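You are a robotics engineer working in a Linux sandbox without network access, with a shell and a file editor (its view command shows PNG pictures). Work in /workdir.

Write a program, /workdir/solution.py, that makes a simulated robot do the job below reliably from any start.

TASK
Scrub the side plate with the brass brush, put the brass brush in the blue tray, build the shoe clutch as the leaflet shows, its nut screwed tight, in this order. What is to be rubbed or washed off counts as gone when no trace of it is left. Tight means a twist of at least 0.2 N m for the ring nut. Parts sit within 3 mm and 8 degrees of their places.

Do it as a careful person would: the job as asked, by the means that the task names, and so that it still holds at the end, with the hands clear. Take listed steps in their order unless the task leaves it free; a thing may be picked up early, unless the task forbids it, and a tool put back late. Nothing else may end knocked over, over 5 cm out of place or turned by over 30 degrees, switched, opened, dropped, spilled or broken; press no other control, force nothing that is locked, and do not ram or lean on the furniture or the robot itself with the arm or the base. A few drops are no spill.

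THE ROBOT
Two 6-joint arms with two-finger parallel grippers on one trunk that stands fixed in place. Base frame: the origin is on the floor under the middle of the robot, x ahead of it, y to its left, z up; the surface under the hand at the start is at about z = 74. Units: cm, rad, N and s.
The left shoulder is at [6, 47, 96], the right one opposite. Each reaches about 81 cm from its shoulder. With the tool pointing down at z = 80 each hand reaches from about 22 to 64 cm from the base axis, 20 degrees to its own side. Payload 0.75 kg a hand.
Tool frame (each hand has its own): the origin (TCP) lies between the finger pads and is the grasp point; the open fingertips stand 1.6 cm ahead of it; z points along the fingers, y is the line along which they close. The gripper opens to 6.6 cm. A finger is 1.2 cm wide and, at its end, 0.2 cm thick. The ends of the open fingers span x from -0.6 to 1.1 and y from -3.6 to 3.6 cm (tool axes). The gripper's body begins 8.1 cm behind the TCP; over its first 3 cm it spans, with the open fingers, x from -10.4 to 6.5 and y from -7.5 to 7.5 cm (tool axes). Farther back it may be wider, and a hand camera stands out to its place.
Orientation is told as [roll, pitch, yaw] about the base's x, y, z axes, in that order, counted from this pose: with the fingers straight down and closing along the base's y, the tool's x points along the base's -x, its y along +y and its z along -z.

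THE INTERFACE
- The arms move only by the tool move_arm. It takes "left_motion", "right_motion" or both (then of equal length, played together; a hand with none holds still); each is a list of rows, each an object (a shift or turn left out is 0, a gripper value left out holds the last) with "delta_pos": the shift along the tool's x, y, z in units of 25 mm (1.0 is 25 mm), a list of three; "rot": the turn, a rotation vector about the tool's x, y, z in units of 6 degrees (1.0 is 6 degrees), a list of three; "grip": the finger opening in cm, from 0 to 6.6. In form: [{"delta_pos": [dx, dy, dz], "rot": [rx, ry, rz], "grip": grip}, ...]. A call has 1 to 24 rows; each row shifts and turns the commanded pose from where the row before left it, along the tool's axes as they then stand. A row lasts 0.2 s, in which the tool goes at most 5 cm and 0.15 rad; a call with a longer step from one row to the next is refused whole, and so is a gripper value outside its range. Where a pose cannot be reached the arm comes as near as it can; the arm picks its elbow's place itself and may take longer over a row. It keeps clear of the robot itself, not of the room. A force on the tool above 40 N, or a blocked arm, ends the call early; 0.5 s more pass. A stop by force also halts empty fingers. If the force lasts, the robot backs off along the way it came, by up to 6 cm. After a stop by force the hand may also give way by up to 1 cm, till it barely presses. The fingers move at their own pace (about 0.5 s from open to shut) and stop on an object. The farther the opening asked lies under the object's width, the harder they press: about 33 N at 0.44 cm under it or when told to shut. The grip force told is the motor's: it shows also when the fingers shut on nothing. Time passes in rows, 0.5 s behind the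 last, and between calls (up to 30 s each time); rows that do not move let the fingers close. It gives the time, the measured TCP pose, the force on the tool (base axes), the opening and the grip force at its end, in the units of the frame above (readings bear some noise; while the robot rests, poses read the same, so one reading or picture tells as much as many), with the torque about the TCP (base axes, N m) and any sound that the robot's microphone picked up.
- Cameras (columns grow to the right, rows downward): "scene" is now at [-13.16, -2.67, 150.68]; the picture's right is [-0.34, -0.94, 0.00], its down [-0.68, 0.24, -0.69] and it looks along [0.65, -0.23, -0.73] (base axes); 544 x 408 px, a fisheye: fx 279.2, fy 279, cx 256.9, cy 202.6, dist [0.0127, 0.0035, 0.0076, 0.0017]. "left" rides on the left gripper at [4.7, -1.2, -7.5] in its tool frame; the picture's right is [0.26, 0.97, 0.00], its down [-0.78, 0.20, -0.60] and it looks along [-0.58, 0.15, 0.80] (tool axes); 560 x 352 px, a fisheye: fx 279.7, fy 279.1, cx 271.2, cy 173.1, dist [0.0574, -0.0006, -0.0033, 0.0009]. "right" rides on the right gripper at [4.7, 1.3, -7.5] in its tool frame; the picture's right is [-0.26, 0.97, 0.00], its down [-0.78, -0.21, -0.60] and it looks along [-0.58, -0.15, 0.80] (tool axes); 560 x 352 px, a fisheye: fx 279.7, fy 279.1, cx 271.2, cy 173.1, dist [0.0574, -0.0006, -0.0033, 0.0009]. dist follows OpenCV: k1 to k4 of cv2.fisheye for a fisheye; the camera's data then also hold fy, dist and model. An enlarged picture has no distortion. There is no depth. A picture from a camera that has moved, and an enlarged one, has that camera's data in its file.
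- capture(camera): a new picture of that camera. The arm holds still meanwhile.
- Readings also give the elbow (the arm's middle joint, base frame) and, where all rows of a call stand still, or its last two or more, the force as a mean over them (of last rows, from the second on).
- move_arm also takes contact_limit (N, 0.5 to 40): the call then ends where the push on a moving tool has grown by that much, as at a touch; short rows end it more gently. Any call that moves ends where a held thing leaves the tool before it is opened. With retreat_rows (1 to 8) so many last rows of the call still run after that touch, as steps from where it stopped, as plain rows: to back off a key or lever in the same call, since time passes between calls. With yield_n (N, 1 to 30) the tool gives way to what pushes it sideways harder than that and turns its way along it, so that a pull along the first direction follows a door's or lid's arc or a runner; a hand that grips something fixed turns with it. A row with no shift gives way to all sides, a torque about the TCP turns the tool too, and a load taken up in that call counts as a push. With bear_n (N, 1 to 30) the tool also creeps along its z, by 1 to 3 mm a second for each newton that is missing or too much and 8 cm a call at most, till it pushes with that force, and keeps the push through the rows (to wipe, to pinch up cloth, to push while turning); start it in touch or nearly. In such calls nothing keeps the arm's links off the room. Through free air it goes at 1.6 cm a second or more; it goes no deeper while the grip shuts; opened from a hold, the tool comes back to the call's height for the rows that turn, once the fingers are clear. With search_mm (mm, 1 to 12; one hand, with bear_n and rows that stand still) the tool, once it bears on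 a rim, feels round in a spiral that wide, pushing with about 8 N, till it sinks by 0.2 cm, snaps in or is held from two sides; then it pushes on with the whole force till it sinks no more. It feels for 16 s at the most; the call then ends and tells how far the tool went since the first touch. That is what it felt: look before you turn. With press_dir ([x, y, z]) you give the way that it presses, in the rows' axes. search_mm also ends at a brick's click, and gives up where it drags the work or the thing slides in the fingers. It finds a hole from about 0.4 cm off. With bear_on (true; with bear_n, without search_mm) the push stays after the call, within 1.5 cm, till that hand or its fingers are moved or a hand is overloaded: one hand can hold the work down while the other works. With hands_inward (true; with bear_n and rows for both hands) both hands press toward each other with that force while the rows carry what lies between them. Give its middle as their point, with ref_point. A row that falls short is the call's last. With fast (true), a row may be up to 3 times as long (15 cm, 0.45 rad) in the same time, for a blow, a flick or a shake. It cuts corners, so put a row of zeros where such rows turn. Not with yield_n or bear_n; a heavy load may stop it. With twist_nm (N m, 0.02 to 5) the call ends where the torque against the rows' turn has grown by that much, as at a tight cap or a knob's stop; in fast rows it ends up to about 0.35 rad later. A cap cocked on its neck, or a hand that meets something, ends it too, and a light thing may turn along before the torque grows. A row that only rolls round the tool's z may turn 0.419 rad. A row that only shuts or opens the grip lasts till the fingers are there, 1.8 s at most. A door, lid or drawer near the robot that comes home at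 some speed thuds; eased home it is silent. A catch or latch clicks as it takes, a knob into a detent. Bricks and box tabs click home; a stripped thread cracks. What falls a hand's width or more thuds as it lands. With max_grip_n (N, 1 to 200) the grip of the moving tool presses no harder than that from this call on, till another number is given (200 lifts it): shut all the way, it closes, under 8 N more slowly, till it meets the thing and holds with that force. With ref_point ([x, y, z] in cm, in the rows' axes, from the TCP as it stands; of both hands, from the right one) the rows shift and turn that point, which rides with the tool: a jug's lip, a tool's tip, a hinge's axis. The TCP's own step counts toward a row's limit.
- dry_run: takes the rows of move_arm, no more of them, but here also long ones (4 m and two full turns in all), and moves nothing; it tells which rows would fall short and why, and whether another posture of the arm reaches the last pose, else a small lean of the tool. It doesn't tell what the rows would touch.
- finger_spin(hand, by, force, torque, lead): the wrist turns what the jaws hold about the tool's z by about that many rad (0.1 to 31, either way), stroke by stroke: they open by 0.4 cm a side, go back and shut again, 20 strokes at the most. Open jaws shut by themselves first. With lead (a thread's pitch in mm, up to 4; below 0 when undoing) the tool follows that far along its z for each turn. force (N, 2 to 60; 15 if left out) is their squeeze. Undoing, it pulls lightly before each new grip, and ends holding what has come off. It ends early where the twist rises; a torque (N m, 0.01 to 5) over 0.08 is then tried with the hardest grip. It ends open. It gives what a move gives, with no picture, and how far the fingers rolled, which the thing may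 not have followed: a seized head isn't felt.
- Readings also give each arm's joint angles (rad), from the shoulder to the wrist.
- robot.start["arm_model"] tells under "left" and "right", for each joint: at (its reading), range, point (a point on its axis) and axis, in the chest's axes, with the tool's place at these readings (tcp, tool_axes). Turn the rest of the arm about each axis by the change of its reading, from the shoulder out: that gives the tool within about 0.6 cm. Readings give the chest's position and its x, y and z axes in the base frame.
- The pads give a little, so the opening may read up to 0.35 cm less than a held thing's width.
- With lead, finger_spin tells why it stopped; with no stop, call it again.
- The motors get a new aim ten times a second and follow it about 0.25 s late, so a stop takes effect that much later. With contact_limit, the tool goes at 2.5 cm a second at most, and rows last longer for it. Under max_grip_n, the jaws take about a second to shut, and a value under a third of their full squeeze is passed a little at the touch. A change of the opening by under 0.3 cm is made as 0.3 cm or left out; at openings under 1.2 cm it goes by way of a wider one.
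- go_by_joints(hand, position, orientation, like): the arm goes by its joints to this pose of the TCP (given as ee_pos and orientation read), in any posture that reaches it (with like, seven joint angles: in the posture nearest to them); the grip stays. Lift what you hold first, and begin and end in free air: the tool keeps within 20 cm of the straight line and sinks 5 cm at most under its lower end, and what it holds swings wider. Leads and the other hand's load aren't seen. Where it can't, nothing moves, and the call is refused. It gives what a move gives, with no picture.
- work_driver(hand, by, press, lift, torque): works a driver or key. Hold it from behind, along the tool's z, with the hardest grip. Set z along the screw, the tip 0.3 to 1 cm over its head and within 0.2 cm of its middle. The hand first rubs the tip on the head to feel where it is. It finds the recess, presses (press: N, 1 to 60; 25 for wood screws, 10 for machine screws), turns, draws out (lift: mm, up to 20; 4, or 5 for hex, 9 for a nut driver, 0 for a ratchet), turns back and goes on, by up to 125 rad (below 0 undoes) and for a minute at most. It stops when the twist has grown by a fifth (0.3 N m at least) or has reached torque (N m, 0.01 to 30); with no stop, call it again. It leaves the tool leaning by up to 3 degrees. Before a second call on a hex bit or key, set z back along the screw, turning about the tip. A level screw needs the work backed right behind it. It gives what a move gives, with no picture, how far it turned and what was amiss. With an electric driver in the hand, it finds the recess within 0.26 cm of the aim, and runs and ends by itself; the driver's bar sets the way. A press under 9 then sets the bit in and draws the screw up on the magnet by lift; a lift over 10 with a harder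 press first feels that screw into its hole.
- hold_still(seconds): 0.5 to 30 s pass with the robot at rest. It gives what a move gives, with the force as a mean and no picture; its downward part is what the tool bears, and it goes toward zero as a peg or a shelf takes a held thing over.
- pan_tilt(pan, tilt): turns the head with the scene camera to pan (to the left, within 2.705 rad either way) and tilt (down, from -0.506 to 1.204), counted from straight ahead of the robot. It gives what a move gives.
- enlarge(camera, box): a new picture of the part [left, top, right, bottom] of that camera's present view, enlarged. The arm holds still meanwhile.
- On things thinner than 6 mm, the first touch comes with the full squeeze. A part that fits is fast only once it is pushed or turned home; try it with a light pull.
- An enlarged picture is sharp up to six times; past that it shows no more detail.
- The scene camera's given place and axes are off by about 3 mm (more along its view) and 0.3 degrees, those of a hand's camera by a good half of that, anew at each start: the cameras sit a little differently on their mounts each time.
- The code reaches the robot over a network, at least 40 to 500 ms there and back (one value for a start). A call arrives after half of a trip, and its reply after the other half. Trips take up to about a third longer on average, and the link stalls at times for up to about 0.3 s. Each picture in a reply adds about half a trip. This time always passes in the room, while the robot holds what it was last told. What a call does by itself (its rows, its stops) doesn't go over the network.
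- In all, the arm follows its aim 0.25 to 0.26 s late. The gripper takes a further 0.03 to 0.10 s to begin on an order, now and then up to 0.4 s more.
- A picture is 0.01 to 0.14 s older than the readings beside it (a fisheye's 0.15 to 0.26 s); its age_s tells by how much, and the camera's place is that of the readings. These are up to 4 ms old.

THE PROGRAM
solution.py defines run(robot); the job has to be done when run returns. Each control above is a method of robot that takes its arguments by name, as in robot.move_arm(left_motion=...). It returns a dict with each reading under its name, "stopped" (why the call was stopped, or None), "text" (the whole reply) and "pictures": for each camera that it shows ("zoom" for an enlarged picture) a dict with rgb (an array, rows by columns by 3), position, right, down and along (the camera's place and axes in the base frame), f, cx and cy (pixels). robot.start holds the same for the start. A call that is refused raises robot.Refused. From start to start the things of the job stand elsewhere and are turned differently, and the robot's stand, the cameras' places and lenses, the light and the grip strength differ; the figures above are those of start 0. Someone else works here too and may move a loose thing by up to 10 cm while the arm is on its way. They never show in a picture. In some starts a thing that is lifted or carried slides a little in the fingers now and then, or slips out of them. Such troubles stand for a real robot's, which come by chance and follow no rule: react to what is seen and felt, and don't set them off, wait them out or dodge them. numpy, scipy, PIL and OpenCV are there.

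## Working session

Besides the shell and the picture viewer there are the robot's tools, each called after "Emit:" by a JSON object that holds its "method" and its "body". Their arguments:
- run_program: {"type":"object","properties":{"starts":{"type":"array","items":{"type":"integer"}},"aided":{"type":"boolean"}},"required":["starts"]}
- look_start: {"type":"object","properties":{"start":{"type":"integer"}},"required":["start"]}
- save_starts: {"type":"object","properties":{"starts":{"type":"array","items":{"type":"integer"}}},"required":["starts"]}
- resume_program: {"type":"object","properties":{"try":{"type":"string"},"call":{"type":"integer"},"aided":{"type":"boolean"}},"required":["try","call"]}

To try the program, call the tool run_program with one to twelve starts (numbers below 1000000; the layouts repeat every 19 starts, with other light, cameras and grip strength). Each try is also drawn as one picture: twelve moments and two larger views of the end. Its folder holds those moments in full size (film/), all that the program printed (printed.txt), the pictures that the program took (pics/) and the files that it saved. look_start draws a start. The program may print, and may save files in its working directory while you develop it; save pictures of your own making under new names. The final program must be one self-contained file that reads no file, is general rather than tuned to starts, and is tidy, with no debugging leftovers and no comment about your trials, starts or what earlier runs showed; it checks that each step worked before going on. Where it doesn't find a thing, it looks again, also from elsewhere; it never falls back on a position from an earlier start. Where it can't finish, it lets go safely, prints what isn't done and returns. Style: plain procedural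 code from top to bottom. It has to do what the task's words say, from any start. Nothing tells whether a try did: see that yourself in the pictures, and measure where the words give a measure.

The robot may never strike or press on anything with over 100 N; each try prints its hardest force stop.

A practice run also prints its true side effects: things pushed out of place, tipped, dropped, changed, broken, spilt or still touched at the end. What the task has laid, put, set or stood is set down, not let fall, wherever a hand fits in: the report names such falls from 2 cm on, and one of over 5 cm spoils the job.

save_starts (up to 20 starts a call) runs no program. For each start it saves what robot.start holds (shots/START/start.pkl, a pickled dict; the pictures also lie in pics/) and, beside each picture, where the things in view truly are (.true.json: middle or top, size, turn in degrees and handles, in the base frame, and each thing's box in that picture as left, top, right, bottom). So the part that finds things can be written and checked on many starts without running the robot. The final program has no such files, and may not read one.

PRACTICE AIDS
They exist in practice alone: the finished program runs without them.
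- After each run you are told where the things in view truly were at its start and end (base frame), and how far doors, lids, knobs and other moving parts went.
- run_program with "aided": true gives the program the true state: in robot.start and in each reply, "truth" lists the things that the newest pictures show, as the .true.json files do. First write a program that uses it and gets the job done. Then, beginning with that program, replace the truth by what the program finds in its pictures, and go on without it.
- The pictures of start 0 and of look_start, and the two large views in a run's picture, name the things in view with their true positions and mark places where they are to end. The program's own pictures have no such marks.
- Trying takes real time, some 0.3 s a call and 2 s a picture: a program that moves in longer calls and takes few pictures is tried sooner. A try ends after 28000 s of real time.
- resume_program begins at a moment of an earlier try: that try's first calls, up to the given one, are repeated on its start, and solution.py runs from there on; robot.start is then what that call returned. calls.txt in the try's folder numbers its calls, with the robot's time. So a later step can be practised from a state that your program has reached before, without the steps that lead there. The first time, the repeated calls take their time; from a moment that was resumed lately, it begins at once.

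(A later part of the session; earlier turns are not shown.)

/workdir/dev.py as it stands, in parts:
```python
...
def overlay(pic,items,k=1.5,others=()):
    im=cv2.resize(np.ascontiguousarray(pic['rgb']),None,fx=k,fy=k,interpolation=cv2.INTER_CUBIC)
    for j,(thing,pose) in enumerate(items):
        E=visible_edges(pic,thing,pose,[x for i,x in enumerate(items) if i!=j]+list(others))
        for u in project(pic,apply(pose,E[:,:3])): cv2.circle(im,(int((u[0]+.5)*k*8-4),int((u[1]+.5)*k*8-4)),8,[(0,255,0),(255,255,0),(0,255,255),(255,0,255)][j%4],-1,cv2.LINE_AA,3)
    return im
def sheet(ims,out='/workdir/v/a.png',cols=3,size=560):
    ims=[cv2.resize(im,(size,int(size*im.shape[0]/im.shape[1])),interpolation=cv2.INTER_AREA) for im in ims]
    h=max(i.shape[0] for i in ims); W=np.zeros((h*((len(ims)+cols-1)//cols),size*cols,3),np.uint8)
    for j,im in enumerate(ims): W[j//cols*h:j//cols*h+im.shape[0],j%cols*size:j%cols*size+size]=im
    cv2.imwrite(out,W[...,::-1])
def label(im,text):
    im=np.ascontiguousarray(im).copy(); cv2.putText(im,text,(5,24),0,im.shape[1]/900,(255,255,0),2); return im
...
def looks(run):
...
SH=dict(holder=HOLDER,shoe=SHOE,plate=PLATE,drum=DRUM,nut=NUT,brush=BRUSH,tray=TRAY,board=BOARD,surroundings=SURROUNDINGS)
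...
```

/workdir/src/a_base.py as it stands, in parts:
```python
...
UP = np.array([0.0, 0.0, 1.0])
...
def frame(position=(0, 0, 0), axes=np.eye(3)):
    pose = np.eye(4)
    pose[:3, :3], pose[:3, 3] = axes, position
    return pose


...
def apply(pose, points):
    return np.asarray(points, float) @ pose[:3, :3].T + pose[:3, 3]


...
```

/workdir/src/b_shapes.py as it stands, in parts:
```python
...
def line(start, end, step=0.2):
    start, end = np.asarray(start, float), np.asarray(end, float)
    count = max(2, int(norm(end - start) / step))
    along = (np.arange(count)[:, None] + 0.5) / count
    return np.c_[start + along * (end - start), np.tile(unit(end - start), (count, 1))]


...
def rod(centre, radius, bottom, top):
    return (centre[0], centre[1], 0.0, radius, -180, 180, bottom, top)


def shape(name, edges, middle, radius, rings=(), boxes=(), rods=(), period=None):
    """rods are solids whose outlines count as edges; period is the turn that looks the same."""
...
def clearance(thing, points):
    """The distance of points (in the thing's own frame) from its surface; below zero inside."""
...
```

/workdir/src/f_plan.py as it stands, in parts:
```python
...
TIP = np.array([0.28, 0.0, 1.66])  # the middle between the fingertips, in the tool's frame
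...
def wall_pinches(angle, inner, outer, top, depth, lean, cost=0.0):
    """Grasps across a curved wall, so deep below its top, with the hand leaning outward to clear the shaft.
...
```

```bash
cd /workdir; for i in 1 3 4 6 7 8 11 13 14 16 17; do echo "=== $i"; awk '/fit_plate$/{c++} c==1' runs/010_start$i/log.txt | grep -E "plan_move .*merit|-> take|FAILED|  !|^\[[0-9 ]*\] (approach_holder|slip_over|check_seat|put_down|OK)" | head -7 | cut -c1-190; done
```

```text
=== 1
[290 392]    -> plan_move left merit 1.03 p41>p42 to [53.54 -1.95 80.45] yaw 120 goal True cpu1.5
[298 404]   ! move_arm stopped in row 7 (left hand): the held thing left the tool; the commanded pose is now the measured one 
[298 404] take FAILED the plate has slipped out of the left hand
[298 404] fit_plate FAILED the plate has slipped out of the left hand
[298 404] FAILED STEP fit_next_part Failed('the plate has slipped out of the left hand')
=== 3
[295 387]    -> plan_move left merit 1.03 p41>p42 to [53.52  8.53 80.45] yaw 120 goal True cpu1.1
[303 398]   ! move_arm stopped in row 7 (left hand): the held thing left the tool; the commanded pose is now the measured one 
[303 398] take FAILED the plate has slipped out of the left hand
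[303 398] fit_plate FAILED the plate has slipped out of the left hand
[303 398] FAILED STEP fit_next_part Failed('the plate has slipped out of the left hand')
=== 4
[316 441]    -> plan_move left merit 0.91 p35>p35 to [53.67  3.16 80.45] yaw 119 goal True cpu1.0
[325 454] take FAILED the plate is not clear to see in the left hand
[325 454] fit_plate FAILED the plate is not clear to see in the left hand
[325 454] FAILED STEP fit_next_part Failed('the plate is not clear to see in the left hand')
[326 456] put_down left
=== 6
[362 505]    -> plan_move right merit 0.77 p49>p48 to [58.45 -6.87 80.45] yaw -1 goal True cpu0.7
[370 518]   ! move_arm stopped in row 7 (right hand): the held thing left the tool; the commanded pose is now the measured one 
[370 518] take FAILED the plate has slipped out of the right hand
[370 518] fit_plate FAILED the plate has slipped out of the right hand
[370 518] FAILED STEP fit_next_part Failed('the plate has slipped out of the right hand')
=== 7
[351 559]    -> plan_move right merit 0.79 p36>p35 to [53.89 -6.85 80.45] yaw 119 goal True cpu1.5
[362 577]    -> take w 2.88 of 3.1 in hand d [-0.06  0.03 -0.04] r [-0.9 -1.5  0. ] cpu0.5
[362 577] approach_holder right
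[370 591] slip_over right 5.6 0.55
[395 631] check_seat right plate
[396 631] OK fit_next_part
[401 636]    -> plan_move right merit 1.38 p33>p33 to [53.86 -6.86 78.6 ] yaw 109 goal True cpu2.6
=== 8
[258 375]    -> plan_move left merit 1.03 p42>p42 to [53.56  2.66 80.45] yaw 119 goal True cpu1.0
[266 388]   ! move_arm stopped in row 6 (left hand): the held thing left the tool; the commanded pose is now the measured one 
[266 388] take FAILED the plate has slipped out of the left hand
[266 388] fit_plate FAILED the plate has slipped out of the left hand
[266 388] FAILED STEP fit_next_part Failed('the plate has slipped out of the left hand')
=== 11
[302 398]    -> plan_move left merit 0.76 p35>p35 to [53.36 -1.81 80.45] yaw 0 goal True cpu1.5
[310 410]   ! move_arm stopped in row 7 (left hand): the held thing left the tool; the commanded pose is now the measured one 
[310 410] take FAILED the plate has slipped out of the left hand
[310 410] fit_plate FAILED the plate has slipped out of the left hand
[310 410] FAILED STEP fit_next_part Failed('the plate has slipped out of the left hand')
=== 13
[305 441]    -> plan_move left merit 1.03 p41>p42 to [53.61  3.76 80.45] yaw 120 goal True cpu1.0
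[313 454]   ! move_arm stopped in row 7 (left hand): the held thing left the tool; the commanded pose is now the measured one 
[313 454] take FAILED the plate has slipped out of the left hand
[313 454] fit_plate FAILED the plate has slipped out of the left hand
[313 454] FAILED STEP fit_next_part Failed('the plate has slipped out of the left hand')
=== 14
[277 500]    -> plan_move left merit 1.00 p42>p42 to [53.86 -1.91 80.45] yaw 120 goal True cpu1.5
[285 519]   ! move_arm stopped in row 7 (left hand): the held thing left the tool; the commanded pose is now the measured one 
[285 519] take FAILED the plate has slipped out of the left hand
[285 519] fit_plate FAILED the plate has slipped out of the left hand
[285 519] FAILED STEP fit_next_part Failed('the plate has slipped out of the left hand')
=== 16
[305 439]    -> plan_move left merit 0.91 p35>p35 to [53.4   2.58 80.45] yaw 120 goal True cpu1.0
[315 453]   ! move_arm stopped in row 7 (left hand): the held thing left the tool; the commanded pose is now the measured one 
[315 453] take FAILED the plate has slipped out of the left hand
[315 453] fit_plate FAILED the plate has slipped out of the left hand
[315 453] FAILED STEP fit_next_part Failed('the plate has slipped out of the left hand')
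=== 17
[260 360]    -> plan_move left merit 0.61 p49>p48 to [58.77 -1.95 80.45] yaw 0 goal True cpu0.6
[271 373]    -> take w 1.97 of 3.1 in hand d [-0.39  0.74 -0.48] r [  0.4   9.4 -10.9] cpu0.6
[271 373] approach_holder left
[272 377] approach_holder FAILED the plate has slipped out of the left hand
[272 377] fit_plate FAILED the plate has slipped out of the left hand
[272 377] FAILED STEP fit_next_part Failed('the plate has slipped out of the left hand')
```

```bash
cd /workdir; awk '/fit_plate$/{c++} c==1' runs/010_start8/log.txt | head -40 | cut -c1-200; echo; awk '/===== fit_plate/{c++} c==1' runs/009_start8/log.txt | head -34 | cut -c1-200
```

```text
[258 375] fit_plate
[258 375] plan_move plate 6.0
[258 375]    -> plan_move left merit 1.03 p42>p42 to [53.56  2.66 80.45] yaw 119 goal True cpu1.0
[258 375] take left plate
[259 381]   move l 12 to [41.6  21.46 81.05] by [ 14.11 -22.58 -17.05] err [-0.11 -0.37 -0.78] dq -7* 28* -16* -2* 6* 1* F [-8.  4.  4.] w4.64 e1.78 tz-0.25 
[260 381]     fit plate q0.92 d [-0.32  0.27 -0.21] r [-0.6  1.8 -1.7] 3
[260 381]     hand l off [0.79 0.31 0.46] twist [-2.8  2.2  2.9] band [ 4. 35. 20. 11. 12. 10.]
[261 383]   move l 2 to [41.38 20.13 79.19] by [-0.12 -0.96 -1.28] err [-0.14 -0.15  0.13] dq -4 -3 0 1 4* -6 F [-8.  4.  5.] w4.64 e1.75 tz0.04 
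[262 383]     fit plate q0.90 d [-0.    0.04  0.01] r [-0.1 -0.1  0.2] 1
[262 383]     hand l off [0.79 0.31 0.45] twist [-2.8  2.2  2.9] band [ 4. 35. 20. 11. 10. 10.]
[263 384]   move l 2 to [41.22 18.72 77.57] by [-0.02 -1.27 -1.75] err [0.13 0.03 0.03] dq 1 0 -2 2 -1* -1 F [-7.  3.  6.] w4.64 e1.73 tz-0.25 
[264 384]     fit plate q0.92 d [ 0.06 -0.02  0.02] r [-0.2  0.  -0.1] 1
[264 384]     hand l off [0.79 0.31 0.43] twist [-2.8  2.2  2.9] band [ 4. 35. 20. 11. 10. 10.]
[266 388]   ! move_arm stopped in row 6 (left hand): the held thing left the tool; the commanded pose is now the measured one 
[266 388]   move l 6 to [41.23 18.66 80.08] by [0.  0.  2.5] err [-0.16  0.13 -0.41] dq 2 7* 7* -11* -4* 20* F [ 0.  0. -1.] w0.00 e1.74 tz-0.05 STOP
[266 388] take FAILED the plate has slipped out of the left hand
[266 388] fit_plate FAILED the plate has slipped out of the left hand
[266 388] FAILED STEP fit_next_part Failed('the plate has slipped out of the left hand')
[266 388] free_hand left
[266 388] let_go left 0.8
[268 390]   move l 3 to [41.31 21.14 82.75] by [0.23 2.35 3.08] err [-0.17  0.21  0.24] dq 2* -13 10 6 -1 -1 F [10. -4. -8.] w0.80 e1.78 tz0.22 
[268 390] free_hand right
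[269 393]   move l 12 to [28. 44. 98.] by [-13.13  22.65  15.01] err [-0.26  0.38  0.12] dq 9 -29 18 7 -11 3 F [ 8. -3.  1.] w0.80 e2.12 tz0.01 
[269 393] survey
[274 393]    -> survey {'board': ([47.9, 2.6, 75.2], 0), 'holder': ([53.6, 2.7, 79.2], 0), 'tray': ([53.5, 24.9, 76.1], 0), 'brush': ([54.0, 25.2, 77.1], 7), 'drum': ([56.6, -22.9, 78.1], 1), 'nut': (
[274 393] ===== fit_next_part

[148 165] ===== fit_plate
[148 165] plan_move plate 6.0
[148 165]    -> plan_move left merit 0.72 p35>p35 to [53.49  2.58 80.45] yaw -1 goal True cpu2.1
[148 165] park right
[148 165] take left plate
[149 172]   move l 11 to [33.06 18.88 81.32] by [  5.22 -25.11 -17.  ] err [ 0.01 -0.03 -0.45] dq -3* 17* -5* 9 3* -2 F [-2.  6.  5.] w4.64 e1.87 tz0.22 
[150 172]     fit plate q0.77 d [ 1.   -0.75  0.53] r [-2.1  0.5  1.2] 3
[150 172]     hand l off [ 0.76  0.33 -0.29] twist [-3.   1.9  3.7] band [ 4. 36. 13.  7. 10.  7.]
[151 174]   move l 2 to [35.27 18.64 79.4 ] by [ 2.2  -0.22 -0.94] err [ 0.13 -0.16  0.16] dq 1* 0 -8 -6 5 8 F [-5.  8.  4.] w4.64 e1.82 tz0.07 
[152 174]     fit plate q0.68 d [-0.09  0.06  0.05] r [ 0.6 -0.  -0.3] 1
[152 174]     hand l off [ 0.76  0.33 -0.34] twist [-3.   1.9  3.7] band [ 4. 36. 13.  7. 10.  7.]
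[153 175]   move l 2 to [36.35 19.13 77.6 ] by [ 0.95  0.65 -1.91] err [ 0.12 -0.13  0.06] dq 3 -2 -0 3 -9 -0 F [-2.  2.  4.] w4.64 e1.82 tz0.22 
[154 175]     fit plate q0.67 d [-0.11  0.06 -0.02] r [-0.3 -0.3 -1. ] 1
[154 175]     hand l off [ 0.76  0.33 -0.32] twist [-3.   1.9  3.7] band [ 4. 36. 13.  7. 10.  7.]
[155 176]   move l 1 to [36.27 19.23 77.57] by [-0.2   0.24 -0.11] err [ 0.12 -0.18  0.35] dq 1* -10* 1* 5 -4 -7 F [ 6. -9. -8.] w4.64 e1.84 tz0.25 
[156 176]     fit plate q0.66 d [-0.01 -0.02  0.01] r [-0.  -0.1 -0.1] 1
[156 176]     hand l off [ 0.76  0.33 -0.32] twist [-3.   1.9  3.7] band [ 4. 36. 13.  7. 10.  7.]
[157 177]   move l 1 to [36.26 19.22 77.57] by [-0.12  0.16 -0.35] err [-0.06 -0.02  0.01] dq -2 -1* 3 6* -2* -5* F [ 1. -1.  6.] w4.64 e1.85 tz0.02 
[158 177]     fit plate q0.67 d [-0.   -0.05 -0.02] r [0.2 0.1 1. ] 1
[158 177]     hand l off [ 0.76  0.33 -0.3 ] twist [-3.   1.9  3.7] band [ 4. 36. 13.  7. 10.  7.]
[160 181]   move l 5 to [36.17 19.16 80.05] by [0.  0.  2.5] err [-0.01  0.04  0.15] dq 1 -7* 6 4 -4 -1 F [ 4. -7. -9.] w2.88 e1.85 tz-0.23 
[161 181]     fit plate q0.69 d [-0.05  0.01 -0.11] r [-1.   0.5 -1.1] 1
[161 181]    -> take w 2.88 of 3.1 in hand d [ 0.01  0.02 -0.11] r [-1.   0.5 -1.1] cpu0.4
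[161 181] approach_holder left
[162 185]   move l 12 to [50.17  5.36 88.8 ] by [ 14.01 -13.84   8.6 ] err [-0.1   0.02 -0.71] dq -0* 11* 2 -2* -3* -10* F [ 1. -3.  4.] w2.88 e1.09 tz0.21 
[163 185]     fit plate q0.75 d [-0.01  0.    0.01] r [ 0.  -0.8  0.2] 1
[163 185]     fit holder q0.44 d [ 0.52 -0.17  0.22] r [-0.8 -1.   0.1] 3
[163 185]     hand l off [ 0.39  0.39 -0.42] twist [-2.2  2.9  3.6] band [ 4. 34. 13.  7. 10.  7.]
[164 186]   move l 2 to [52.46  5.94 86.96] by [ 2.77  0.5  -1.01] err [ 0.11  0.28 -0.11] dq 3 1 1* 3* 4 5* F [-11.  12.   0.] w2.88 e1.04 tz0.12 
[165 186]     fit plate q0.71 d [-0.  0. -0.] r [-0.1 -0.1 -0.1] 1
[165 186]     fit holder q0.63 d [-0.02  0.02 -0.03] r [0.3 0.8 0.7] 1
[165 186]     hand l off [ 0.35  0.43 -0.42] twist [-2.5  2.1  2.9] band [ 4. 34. 14.  8. 10.  6.]
[166 189]   move l 5 to [52.47  5.94 86.46] by [-0.07 -0.32 -0.39] err [-0.06 -0.18 -0.08] dq -2 1 2* -0* -8 3* F [ 1. -3.  4.] w2.88 e1.02 tz0.19 
[167 189]     fit plate q0.72 d [0. 0. 0.] r [0.  0.1 0. ] 1
```

```bash
cd /workdir; grep -n -A16 "^def wall_pinches" src_bak4/f_plan.py; grep -n '"plate": grasp_table' -A2 src_bak4/f_plan.py; grep -n -A42 "^def take" src_bak4/g_hands.py; grep -n -A12 "^def free_spots" src_bak4/f_plan.py | head -0; for i in 0 6 8 18; do grep -E "plan_move|-> take" runs/009_start$i/log.txt | grep -A2 "plan_move plate" | cut -c1-150; done
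```

```text
51:def wall_pinches(angle, inner, outer, top, depth, lean, cost=0.0):
52-    """Grasps across a curved wall, so deep below its top, with the hand leaning outward to clear the shaft.
53-
54-    The inner pad bears on the wall with both its edges, so the wall centres itself on that chord."""
55-    outward, ahead = polar(1, angle), polar(1, angle + 90)
56-    for pose, _, total in pinches(O, outward, 0, SWINGS, cost):
57-        pad = apply(pose, PAD)
58-        rise = top - depth - pad[:, 2].min()
59-        span = pad[pad[:, 2] + rise < top] @ ahead
60-        chord = np.sqrt(inner ** 2 - np.ptp(span) ** 2 / 4)
61-        pose = shifted(pose, (chord + outer) / 2 * outward - (span.min() + span.max()) / 2 * ahead + rise * UP)
62-        yield turned_about(pose, polar(chord, angle, top), rad(lean) * ahead), round(outer - chord, 1), total
63-
64-
65-def grasp_table(*groups):
66-    poses, widths, costs = zip(*itertools.chain(*groups))
67-    return dict(pose=np.array(poses), width=np.array(widths), cost=np.array(costs))
82:    "plate": grasp_table(*(wall_pinches(a, 1.87, 4.8, 0.2, 0.57, 13) for a in range(0, 360, 3) if a % 120 > 90)),
83-    "drum": grasp_table(*(pinches(3.45 * UP, polar(1, a), 4.0, SWINGS) for a in range(0, 180, 10))),
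84-    "nut": grasp_table(*(pinches(0.62 * UP, polar(1, a), 2.81, ALL_ROUND) for a in range(0, 180, 10))),
74:def take(robot, hand, name, grasp):
75-    """Take a thing by sight and lift it."""
76-    arm, thing = arms[hand], world[name][0]
77-
78-    def look(reach):
79-        point = (middle_of(name) + apply(pose_of(name) @ grasp["pose"], TIP)) / 2
80-        seen = see_thing(hand_picture(robot, hand, point, thing["radius"] + reach + 1), name, reach)
81-        too_high = apply(seen, thing["middle"])[2] - middle_of(name)[2]
82-        world[name] = (thing, raised_by(seen, -too_high))
83-        correct_hand(hand, raised_by(tool_pose(hand), -too_high))
84-        return pose_of(name) @ grasp["pose"]
85-
86-    travel(robot, hand, backed_off(pose_of(name) @ grasp["pose"], STAND_OFF), opening_for(grasp["width"]))
87-    go(robot, hand, backed_off(look(2.5), 2.2))
88-    tool = look(0.7)
89-    for _ in range(3):
90-        follow(robot, hand, straight(tool_pose(hand), tool))
91-        tool = look(0.5)
92-        beside, above = norm((tool_pose(hand) - tool)[:2, 3]), (tool_pose(hand) - tool)[2, 3]
93-        if beside < 0.3 and -0.25 < above < 0.1:
94-            break
95-    in_hand = inverse(tool_pose(hand)) @ pose_of(name)
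96-    set_grip(robot, hand, 0)
97-    if not -0.7 < arm["width"] - grasp["width"] < 0.4:
98-        raise Failed(f"the fingers shut to {arm['width']:.1f} cm on the {name}")
99-    arm.update(holds=name, in_hand=shifted(inverse(grasp["pose"]), (in_hand - inverse(grasp["pose"]))[:3, 3] * [1, 0, 1]))
100-    move(robot, hand, [raised_by(tool_pose(hand), rise) for rise in (0.2, 0.5, 0.9, 1.6, 2.5)])
101-    look_at_load(robot, hand)
102-
103-
104-def let_go(robot, hand, play=1.4):
105-    """Open the fingers by so much and draw them back."""
106-    arm = arms[hand]
107-    arm["holds"] = None
108-    set_grip(robot, hand, arm["width"] + play)
109-    follow(robot, hand, straight(tool_pose(hand), raised_by(backed_off(tool_pose(hand), 3.5), 0.5)))
110-
111-
112-def put_down(robot, hand, pose):
113-    """Set the load down in a pose; the arm is soft, so it may aim a little too low."""
114-    arm = arms[hand]
115-    travel(robot, hand, raised_by(pose, 2.5) @ inverse(arm["in_hand"]))
116-    look_at_load(robot, hand)
[148 165] plan_move plate 6.0
[148 165]    -> plan_move left merit 0.72 p35>p35 to [53.49  2.58 80.45] yaw -1 goal True cpu2.1
[161 181]    -> take w 2.88 of 3.1 in hand d [ 0.01  0.02 -0.11] r [-1.   0.5 -1.1] cpu0.4
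[140 171] plan_move plate 6.0
[140 171]    -> plan_move left merit 0.72 p35>p35 to [58.64  3.05 80.45] yaw 120 goal True cpu1.7
[149 188]    -> take w 2.9 of 3.1 in hand d [ 0.03  0.   -0.12] r [ 0.6 -0.3  0.4] cpu0.4
```

```bash
cd /workdir; cat show.py; python3 - <<'EOF'
from dev import *
ims=[]
for run,ns in (('010_start8',[264]),('010_start4',[323,325]),('010_start7',[359,362]),('009_start8',[158,161]),('010_start17',[268,271])):
    L=looks(run)
    for n in ns:
        n=min(L,key=lambda k:abs(k-n)); ims.append(label(L[n]['pic']['rgb'],f'{run} {n}'))
sheet(ims,cols=3,size=480)
EOF
```

```text
from dev import *
a=sys.argv; ns=[int(x) for x in a[2].split(',')]
show(a[1],ns,int(a[3]) if len(a)>3 else 3,int(a[4]) if len(a)>4 else 500,len(a)<=5)
```

View /workdir/v/a.png

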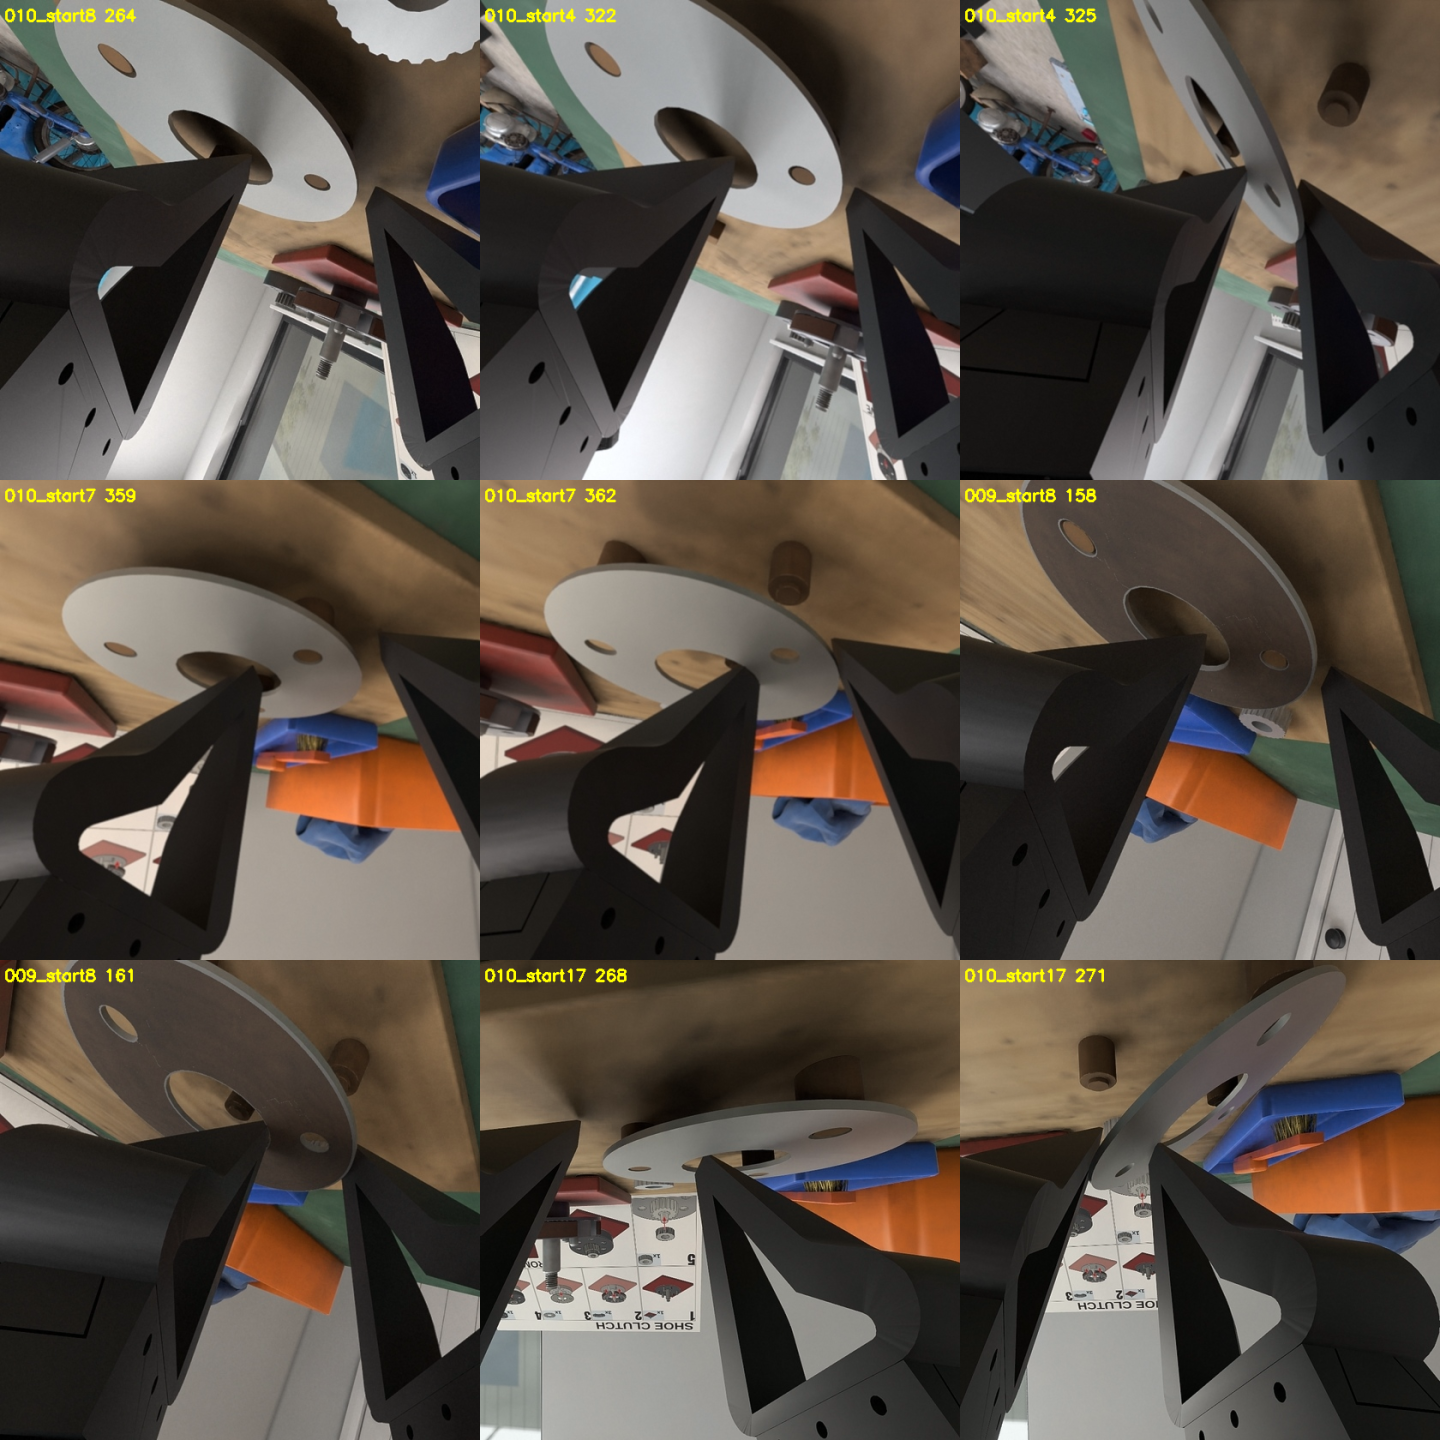

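```bash
cd /workdir; python3 - <<'EOF'
from dev import *
def dense(opening):
    pts=[]
    for back in np.arange(0,7,.15):
        xs=np.linspace(-0.205-0.36*back,0.757+0.21*back,12)
        pts+=[(x,opening/2+min(0.29+0.42*back,2.8),TIP[2]-back) for x in xs]
    return np.vstack([pts,np.array(pts)*[1,-1,1]])
sh=shape('s',[line(O,UP)],O,1,rods=[rod(O,.843,3.4,8.04),rod(O,.585,8.04,9.8)])
import dev
for depth in (.57,.9):
  for z in (5.25,):
    print('depth',depth,'plate z',z)
    for pitch in (33,40,47,54,60):
        row=[]
        for lean in (0,3,5,7,9,13):
            dev.SWINGS=[pitch]; g=list(wall_pinches(0,1.87,4.8,.2,depth,lean)); 
            gs=[(clearance(sh,apply(frame(z*UP)@p,dense(w-.1))).min(),p[2,0]>0) for p,w,_ in g]
            row.append('/'.join(f'{a:5.2f}' for a,b in sorted(gs,key=lambda t:t[1])))
        print(pitch,'  '.join(row))
EOF
grep -E "NUT|EXPERIMENT|  !|move . 1[0-9] .*w2\.[5-8]" runs/010_start7/log.txt | tail -42 | sed -E 's/to \[[^]]*\] by \[[^]]*\] //' | cut -c1-250
```

```text
depth 0.57 plate z 5.25
33 -0.43/-0.36  -0.33/-0.26  -0.25/-0.18  -0.15/-0.10  -0.03/-0.04   0.16/ 0.13
40 -0.31/-0.33  -0.19/-0.22  -0.11/-0.15  -0.04/-0.09   0.03/-0.01   0.20/ 0.15
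47 -0.26/-0.33  -0.15/-0.24  -0.10/-0.18  -0.02/-0.11   0.06/-0.04   0.23/ 0.11
54 -0.23/-0.47  -0.13/-0.38  -0.07/-0.32   0.01/-0.26   0.08/-0.19   0.24/-0.05
60 -0.31/-0.81  -0.21/-0.81  -0.15/-0.81  -0.08/-0.81  -0.01/-0.81   0.09/-0.82
depth 0.9 plate z 5.25
33 -0.58/-0.55  -0.50/-0.46  -0.41/-0.40  -0.32/-0.33  -0.19/-0.25  -0.00/-0.11
40 -0.48/-0.60  -0.40/-0.52  -0.33/-0.47  -0.25/-0.40  -0.18/-0.32  -0.03/-0.19
47 -0.53/-0.77  -0.45/-0.69  -0.38/-0.63  -0.31/-0.56  -0.23/-0.49  -0.09/-0.37
54 -0.64/-0.68  -0.55/-0.65  -0.50/-0.63  -0.43/-0.61  -0.36/-0.60  -0.22/-0.58
60 -0.84/  nan  -0.82/  nan  -0.81/  nan  -0.80/  nan  -0.76/  nan  -0.69/  nan
[553 899]     NUT z8.60 [('ring nut', [53.5, -6.9, 84.5], 58.0, 0), ('drive plate ', [53.5, -6.9, 80.1], -91.0, 0)]
[556 906]   move r 16 err [ 0.09 -0.13  0.21] dq -4* 1 -13 13* 12 -13* F [-11. -17.   3.] w2.64 e0.64 tz0.18 
[557 906]     NUT z8.55 [('ring nut', [53.5, -6.9, 84.4], -66.0, 0), ('drive plate ', [53.5, -6.9, 80.1], -91.0, 0)]
[560 912]     NUT z8.55 [('ring nut', [53.5, -6.9, 84.4], -67.0, 0), ('drive plate ', [53.5, -6.9, 80.1], -91.0, 0)]
[562 919]   move r 16 err [ 0.11 -0.11  0.2 ] dq -5* 1 -14 16* 11 -19* F [-14. -18.   4.] w2.67 e0.64 tz0.19 
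[563 919]     NUT z8.50 [('ring nut', [53.5, -6.9, 84.3], 171.0, 0), ('drive plate ', [53.5, -6.9, 80.1], -91.0, 0)]
[566 925]     NUT z8.50 [('ring nut', [53.5, -6.9, 84.3], 171.0, 0), ('drive plate ', [53.5, -6.9, 80.1], -91.0, 0)]
[568 931]   move r 16 err [ 0.03 -0.1   0.17] dq -5* -10 9 12* -7 -15* F [-12. -16.   4.] w2.67 e0.66 tz0.19 
[569 931]     NUT z8.45 [('ring nut', [53.5, -6.9, 84.3], 49.0, 0), ('drive plate ', [53.5, -6.9, 80.1], -91.0, 0)]
[572 937]     NUT z8.45 [('ring nut', [53.5, -6.9, 84.3], 49.0, 0), ('drive plate ', [53.5, -6.9, 80.1], -91.0, 0)]
[574 939]     NUT z8.45 [('ring nut', [53.5, -6.9, 84.3], 49.0, 0), ('drive plate ', [53.5, -6.9, 80.1], -91.0, 0)]
[576 946]   move r 16 err [ 0.05 -0.05  0.05] dq -2* 8 -19 9* 15 -13 F [-16. -21.   2.] w2.67 e0.63 tz0.19 
[577 946]     NUT z8.40 [('ring nut', [53.5, -6.9, 84.2], -74.0, 0), ('drive plate ', [53.5, -6.9, 80.1], -91.0, 0)]
[580 953]     NUT z8.40 [('ring nut', [53.5, -6.9, 84.2], -74.0, 0), ('drive plate ', [53.5, -6.9, 80.1], -91.0, 0)]
[582 960]   move r 16 err [ 0.12 -0.11  0.1 ] dq -6* -1 -9 19* 4 -26* F [-14. -19.   4.] w2.67 e0.65 tz0.25 
[583 960]     NUT z8.32 [('ring nut', [53.5, -6.9, 84.2], 164.0, 0), ('drive plate ', [53.5, -6.9, 80.1], -91.0, 0)]
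[586 966]     NUT z8.32 [('ring nut', [53.5, -6.9, 84.2], 164.0, 0), ('drive plate ', [53.5, -6.9, 80.1], -91.0, 0)]
[588 972]   move r 16 err [ 0.02 -0.1  -0.1 ] dq -4* 4 -11 18* 8 -12* F [-14. -18.   4.] w2.67 e0.65 tz0.16 
[589 972]     NUT z8.24 [('ring nut', [53.5, -6.9, 84.1], 42.0, 0), ('drive plate ', [53.5, -6.9, 80.1], -91.0, 0)]
[592 978]     NUT z8.24 [('ring nut', [53.5, -6.9, 84.1], 41.0, 0), ('drive plate ', [53.5, -6.9, 80.1], -91.0, 0)]
[594 985]   move r 16 err [ 0.16 -0.1   0.16] dq -7* -3 -6 19* -0 -20* F [-12. -16.   2.] w2.67 e0.65 tz0.16 
[595 985]     NUT z8.20 [('ring nut', [53.5, -6.9, 84.0], -84.0, 0), ('drive plate ', [53.5, -6.9, 80.1], -91.0, 0)]
[598 991]     NUT z8.20 [('ring nut', [53.5, -6.9, 84.0], -84.0, 0), ('drive plate ', [53.5, -6.9, 80.1], -91.0, 0)]
[600 998]   move r 16 err [ 0.41 -0.21  0.13] dq -8* 8 -22 9* 10 -44* F [-14. -20.   3.] w2.67 e0.64 tz0.44 
[601 998]     NUT z8.15 [('ring nut', [53.5, -6.9, 84.0], -164.0, 0), ('drive plate ', [53.5, -6.9, 80.1], -91.0, 0)]
[604 1004]     NUT z8.15 [('ring nut', [53.5, -6.9, 84.0], -164.0, 0), ('drive plate ', [53.5, -6.9, 80.1], -91.0, 0)]
[606 1010]   move r 16 err [ 0.23 -0.13 -0.  ] dq -8* 2 -12 19* 2 -47* F [-13. -18.   3.] w2.70 e0.64 tz0.43 
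[607 1010]     NUT z8.16 [('ring nut', [53.5, -6.9, 84.0], -165.0, 0), ('drive plate ', [53.5, -6.9, 80.1], -91.0, 0)]
[610 1016]     NUT z8.16 [('ring nut', [53.5, -6.9, 84.0], -165.0, 0), ('drive plate ', [53.5, -6.9, 80.1], -91.0, 0)]
[612 1023]   move r 16 err [ 0.24 -0.13  0.11] dq -5* 6 -18 8* 11 -34* F [-12. -18.   2.] w2.70 e0.64 tz0.38 
[613 1023]     NUT z8.16 [('ring nut', [53.5, -6.9, 84.0], -166.0, 0), ('drive plate ', [53.5, -6.9, 80.1], -91.0, 0)]
[616 1029]     NUT z8.16 [('ring nut', [53.5, -6.9, 84.0], -166.0, 0), ('drive plate ', [53.5, -6.9, 80.1], -91.0, 0)]
[618 1038]   move r 16 err [ 0.43 -0.16  0.17] dq -9* 2 -12 7* -2 -47* F [-11. -17.   4.] w2.70 e0.65 tz0.41 
[619 1038]     NUT z8.14 [('ring nut', [53.5, -6.9, 84.0], -167.0, 0), ('drive plate ', [53.5, -6.9, 80.1], -91.0, 0)]
[626 1046] EXPERIMENT 0.2
[628 1054]     NUT z8.16 [('ring nut', [53.5, -6.9, 84.0], -167.0, 0), ('drive plate ', [53.5, -6.9, 80.1], -91.0, 0)]
[630 1057]     NUT z8.16 [('ring nut', [53.5, -6.9, 84.0], -167.0, 0), ('drive plate ', [53.5, -6.9, 80.1], -91.0, 0)]
[632 1062]     NUT z8.16 [('ring nut', [53.5, -6.9, 84.0], -167.0, 0), ('drive plate ', [53.5, -6.9, 80.1], -91.0, 0)]
[634 1068]     NUT z8.16 [('ring nut', [53.5, -6.9, 84.0], -167.0, 0), ('drive plate ', [53.5, -6.9, 80.1], -91.0, 0)]
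[636 1069]     NUT z8.16 [('ring nut', [53.5, -6.9, 84.0], -167.0, 0), ('drive plate ', [53.5, -6.9, 80.1], -91.0, 0)]
[638 1071]     NUT z8.16 [('ring nut', [53.5, -6.9, 84.0], -167.0, 0), ('drive plate ', [53.5, -6.9, 80.1], -91.0, 0)]
[640 1077]   ! move_arm stopped in row 11 (right hand): the held thing left the tool; the commanded pose is now the measured one /workdir/src/f_plan.py:62: RuntimeWarning: invalid value encountered in sqrt
  chord = np.sqrt(inner ** 2 - np.ptp(span) ** 2 / 4)
```

```bash
cd /workdir; sed -n 1,60p runs/010_start2/log.txt | grep -vE "^\[[0-9 ]*\] (free_hand|plan_move|survey|=====)|FAILED STEP" | sed -E 's/dq [-0-9* ]*F/F/; s/band.*//' | cut -c1-170 | head -48; python3 - <<'EOF'
from dev import *
ims=[]
for run in ('010_start2','010_start7','010_start14'):
    L=looks(run); ns=[n for n in L if L[n]['camera']!='scene'][:4]
    for n in ns[:1]+ns[2:4]:
        r=L[n]; f=max(r['fits'],key=lambda f:f[2]) if r['fits'] else None
        ims.append(label(overlay(r['pic'],[(SH[f[0]],f[1])] if f else []),f'{run} {n} {f[2] if f else 0:.2f}'))
sheet(ims,cols=3,size=480)
EOF
```

```text
[1 3]   move l 9 to [28. 44. 98.] by [ -3.13  27.23 -11.78] err [-0.13 -0.22  0.16] F [ 8. -1.  3.] w6.61 e2.07 tz0.03 
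[2 6]   move r 11 to [ 28. -44.  98.] by [ -6.39 -36.45  -1.51] err [-0.09  0.04  0.15] F [9. 1. 4.] w6.61 e2.07 tz-0.02 
[11 8]    -> survey {'board': ([47.8, 3.5, 75.2], 0), 'holder': ([53.4, 3.4, 79.2], 0), 'tray': ([53.2, 25.9, 76.1], 0), 'plate': ([37.9, 18.2, 76.7], 0), 'brush': ([29.4
[12 8]    -> plan_move none cpu0.2
[12 8] plan_hand_over brush 3.0
[12 8]    -> plan_hand_over merit 0.86 right at [34.59  4.43 83.26] goal True cpu1.9
[12 8] hand_over brush right
[12 8] take right brush
[13 20]   move r 16 to [26.22  0.63 80.76] by [ -1.69  44.59 -17.39] err [-0.07 -0.08 -0.41] F [ -4. -17.   2.] w3.19 e0.93 tz-0.05 
[14 20]     fit brush q0.69 d [0.59 0.06 0.56] r [ 1.3 -4.8 -0.4] 3
[14 20]     fit brush q0.73 d [0.4  0.25 0.87] r [ 0.5  8.5 -0.3] 21
[14 20]     fit brush q0.63 d [0.62 0.06 0.6 ] r [1.5 0.6 0. ] 21
[14 20]     hand r off [0.   0.   0.25] twist [0. 0. 0.] 
[15 23]   move r 2 to [27.9   0.35 78.76] by [ 1.75 -0.2  -1.85] err [ 0.19  0.24 -0.04] F [ -5. -14.   3.] w3.19 e0.92 tz-0.13 
[16 23]     fit brush q0.71 d [-0.36 -0.16  0.37] r [-3.3 -0.6 -0.8] 1
[16 23]     hand r off [ 0.    0.   -0.11] twist [0. 0. 0.] 
[17 25]   move r 2 to [28.15 -0.2  76.55] by [ 0.06 -0.79 -1.79] err [-0.14 -0.15 -0.09] F [ -5. -17.   3.] w3.19 e0.89 tz0.08 
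[18 25]     fit brush q0.72 d [-0.05 -0.01  0.09] r [ 1.4 -2.4  0.4] 1
[18 25]     hand r off [ 0.    0.   -0.21] twist [0. 0. 0.] 
[20 29]   move r 6 to [28.03 -0.32 78.89] by [0.  0.  2.5] err [-0.11 -0.1  -0.32] F [ 0.  0. -8.] w1.71 e0.89 tz0.17 
[21 29]     fit brush q0.65 d [ 0.04  0.02 -0.1 ] r [ 0.1  1.3 -0. ] 1
[21 29]    -> take w 1.71 of 1.7 in hand d [ 0.04  0.02 -0.32] r [ 0.1  1.3 -0. ] cpu1.1
[22 35]   move r 22 to [37.01  4.95 85.62] by [9.09 5.37 7.04] err [-0.01 -0.01  0.05] F [10. 13. -5.] w1.68 e1.20 tz0.29 
[23 35]     fit brush q0.57 d [-0.02  0.03  0.31] r [ 0.5 -2.4  0.6] 1
[23 35]     fit brush q0.57 d [-0.03  0.03  0.  ] r [0.4 6.6 0.6] 9
[25 43]   move l 25 to [29.4  11.47 87.37] by [  1.65 -32.38 -10.68] err [-0.2  -0.27 -0.61] F [-6.  5.  3.] w2.80 e1.91 tz-0.27 
[26 43]     fit brush q0.77 d [ 0.75 -0.48 -0.43] r [-2.3 -1.6 -0.7] 3
[26 43]     fit brush q0.77 d [ 0.75 -0.48 -0.43] r [-2.3 -1.8 -6.7] 21
[26 43]     fit brush q0.66 d [ 0.53  0.13 -0.16] r [-1.9  5.2 -1.3] 21
[26 43]     hand l off [-0.82 -0.7   0.14] twist [2.3 1.6 0.7] 
[27 45]   move l 1 to [28.95  9.8  85.86] by [ 0.57 -0.71 -1.04] err [-0.1   0.15 -0.04] F [ 2. -2.  4.] w2.80 e1.92 tz-0.27 
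[28 45]     fit brush q0.61 d [0.18 0.02 0.14] r [-2.6  1.2 -0.4] 1
[28 45]     hand l off [-1.06 -0.81  0.04] twist [4.9 0.4 1.2] 
[29 47]   move l 2 to [28.52  8.2  84.41] by [-0.1  -1.63 -1.31] err [-0.04 -0.09  0.17] F [-7.  5.  4.] w2.80 e1.88 tz0.08 
[30 47]     fit brush q0.58 d [ 0.18 -0.1   0.2 ] r [-2.5  1.3 -1. ] 1
[30 47]     fit brush q0.61 d [ 0.29 -0.26  0.15] r [ 3.4  3.  -4.2] 21
[30 47]     fit brush q0.50 d [ 0.39 -0.63 -0.11] r [1.9 1.3 0.9] 21
[30 47]     hand l off [-1.51 -0.81 -0.26] twist [ 7.5 -2.7  5.3] 
[31 50]   move l 2 to [28.52  8.2  84.41] by [0.49 0.08 0.13] err [0.01 0.03 0.19] F [-7.  4.  3.] w2.80 e1.81 tz0.26 
[32 50]     fit brush q0.57 d [0.22 0.07 0.14] r [-3.6  0.3 -0.2] 1
[32 50]     fit brush q0.59 d [0.3  0.02 0.16] r [ 0.6 -0.2  0.3] 21
[32 50]     fit brush q0.49 d [-0.45  0.1  -0.04] r [-4.1 -7.3  2.8] 21
[32 50]     hand l off [-1.8  -1.01 -0.35] twist [12.9 -2.8  4.8] 
[33 52]   move l 2 to [28.52  8.2  84.41] by [ 0.28  0.18 -0.1 ] err [ 0.06 -0.07  0.21] F [ 1. -2.  4.] w2.80 e1.83 tz0.06 
[34 52]     fit brush q0.60 d [-0.06  0.15  0.05] r [-3.5  0.3  0.3] 1
[34 52]     hand l off [-1.73 -1.14 -0.31] twist [16.3 -3.3  4.5] 
[35 54] hand_over FAILED the fingers shut to 0.0 cm on the brush
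[35 54] let_go left 0.8
```

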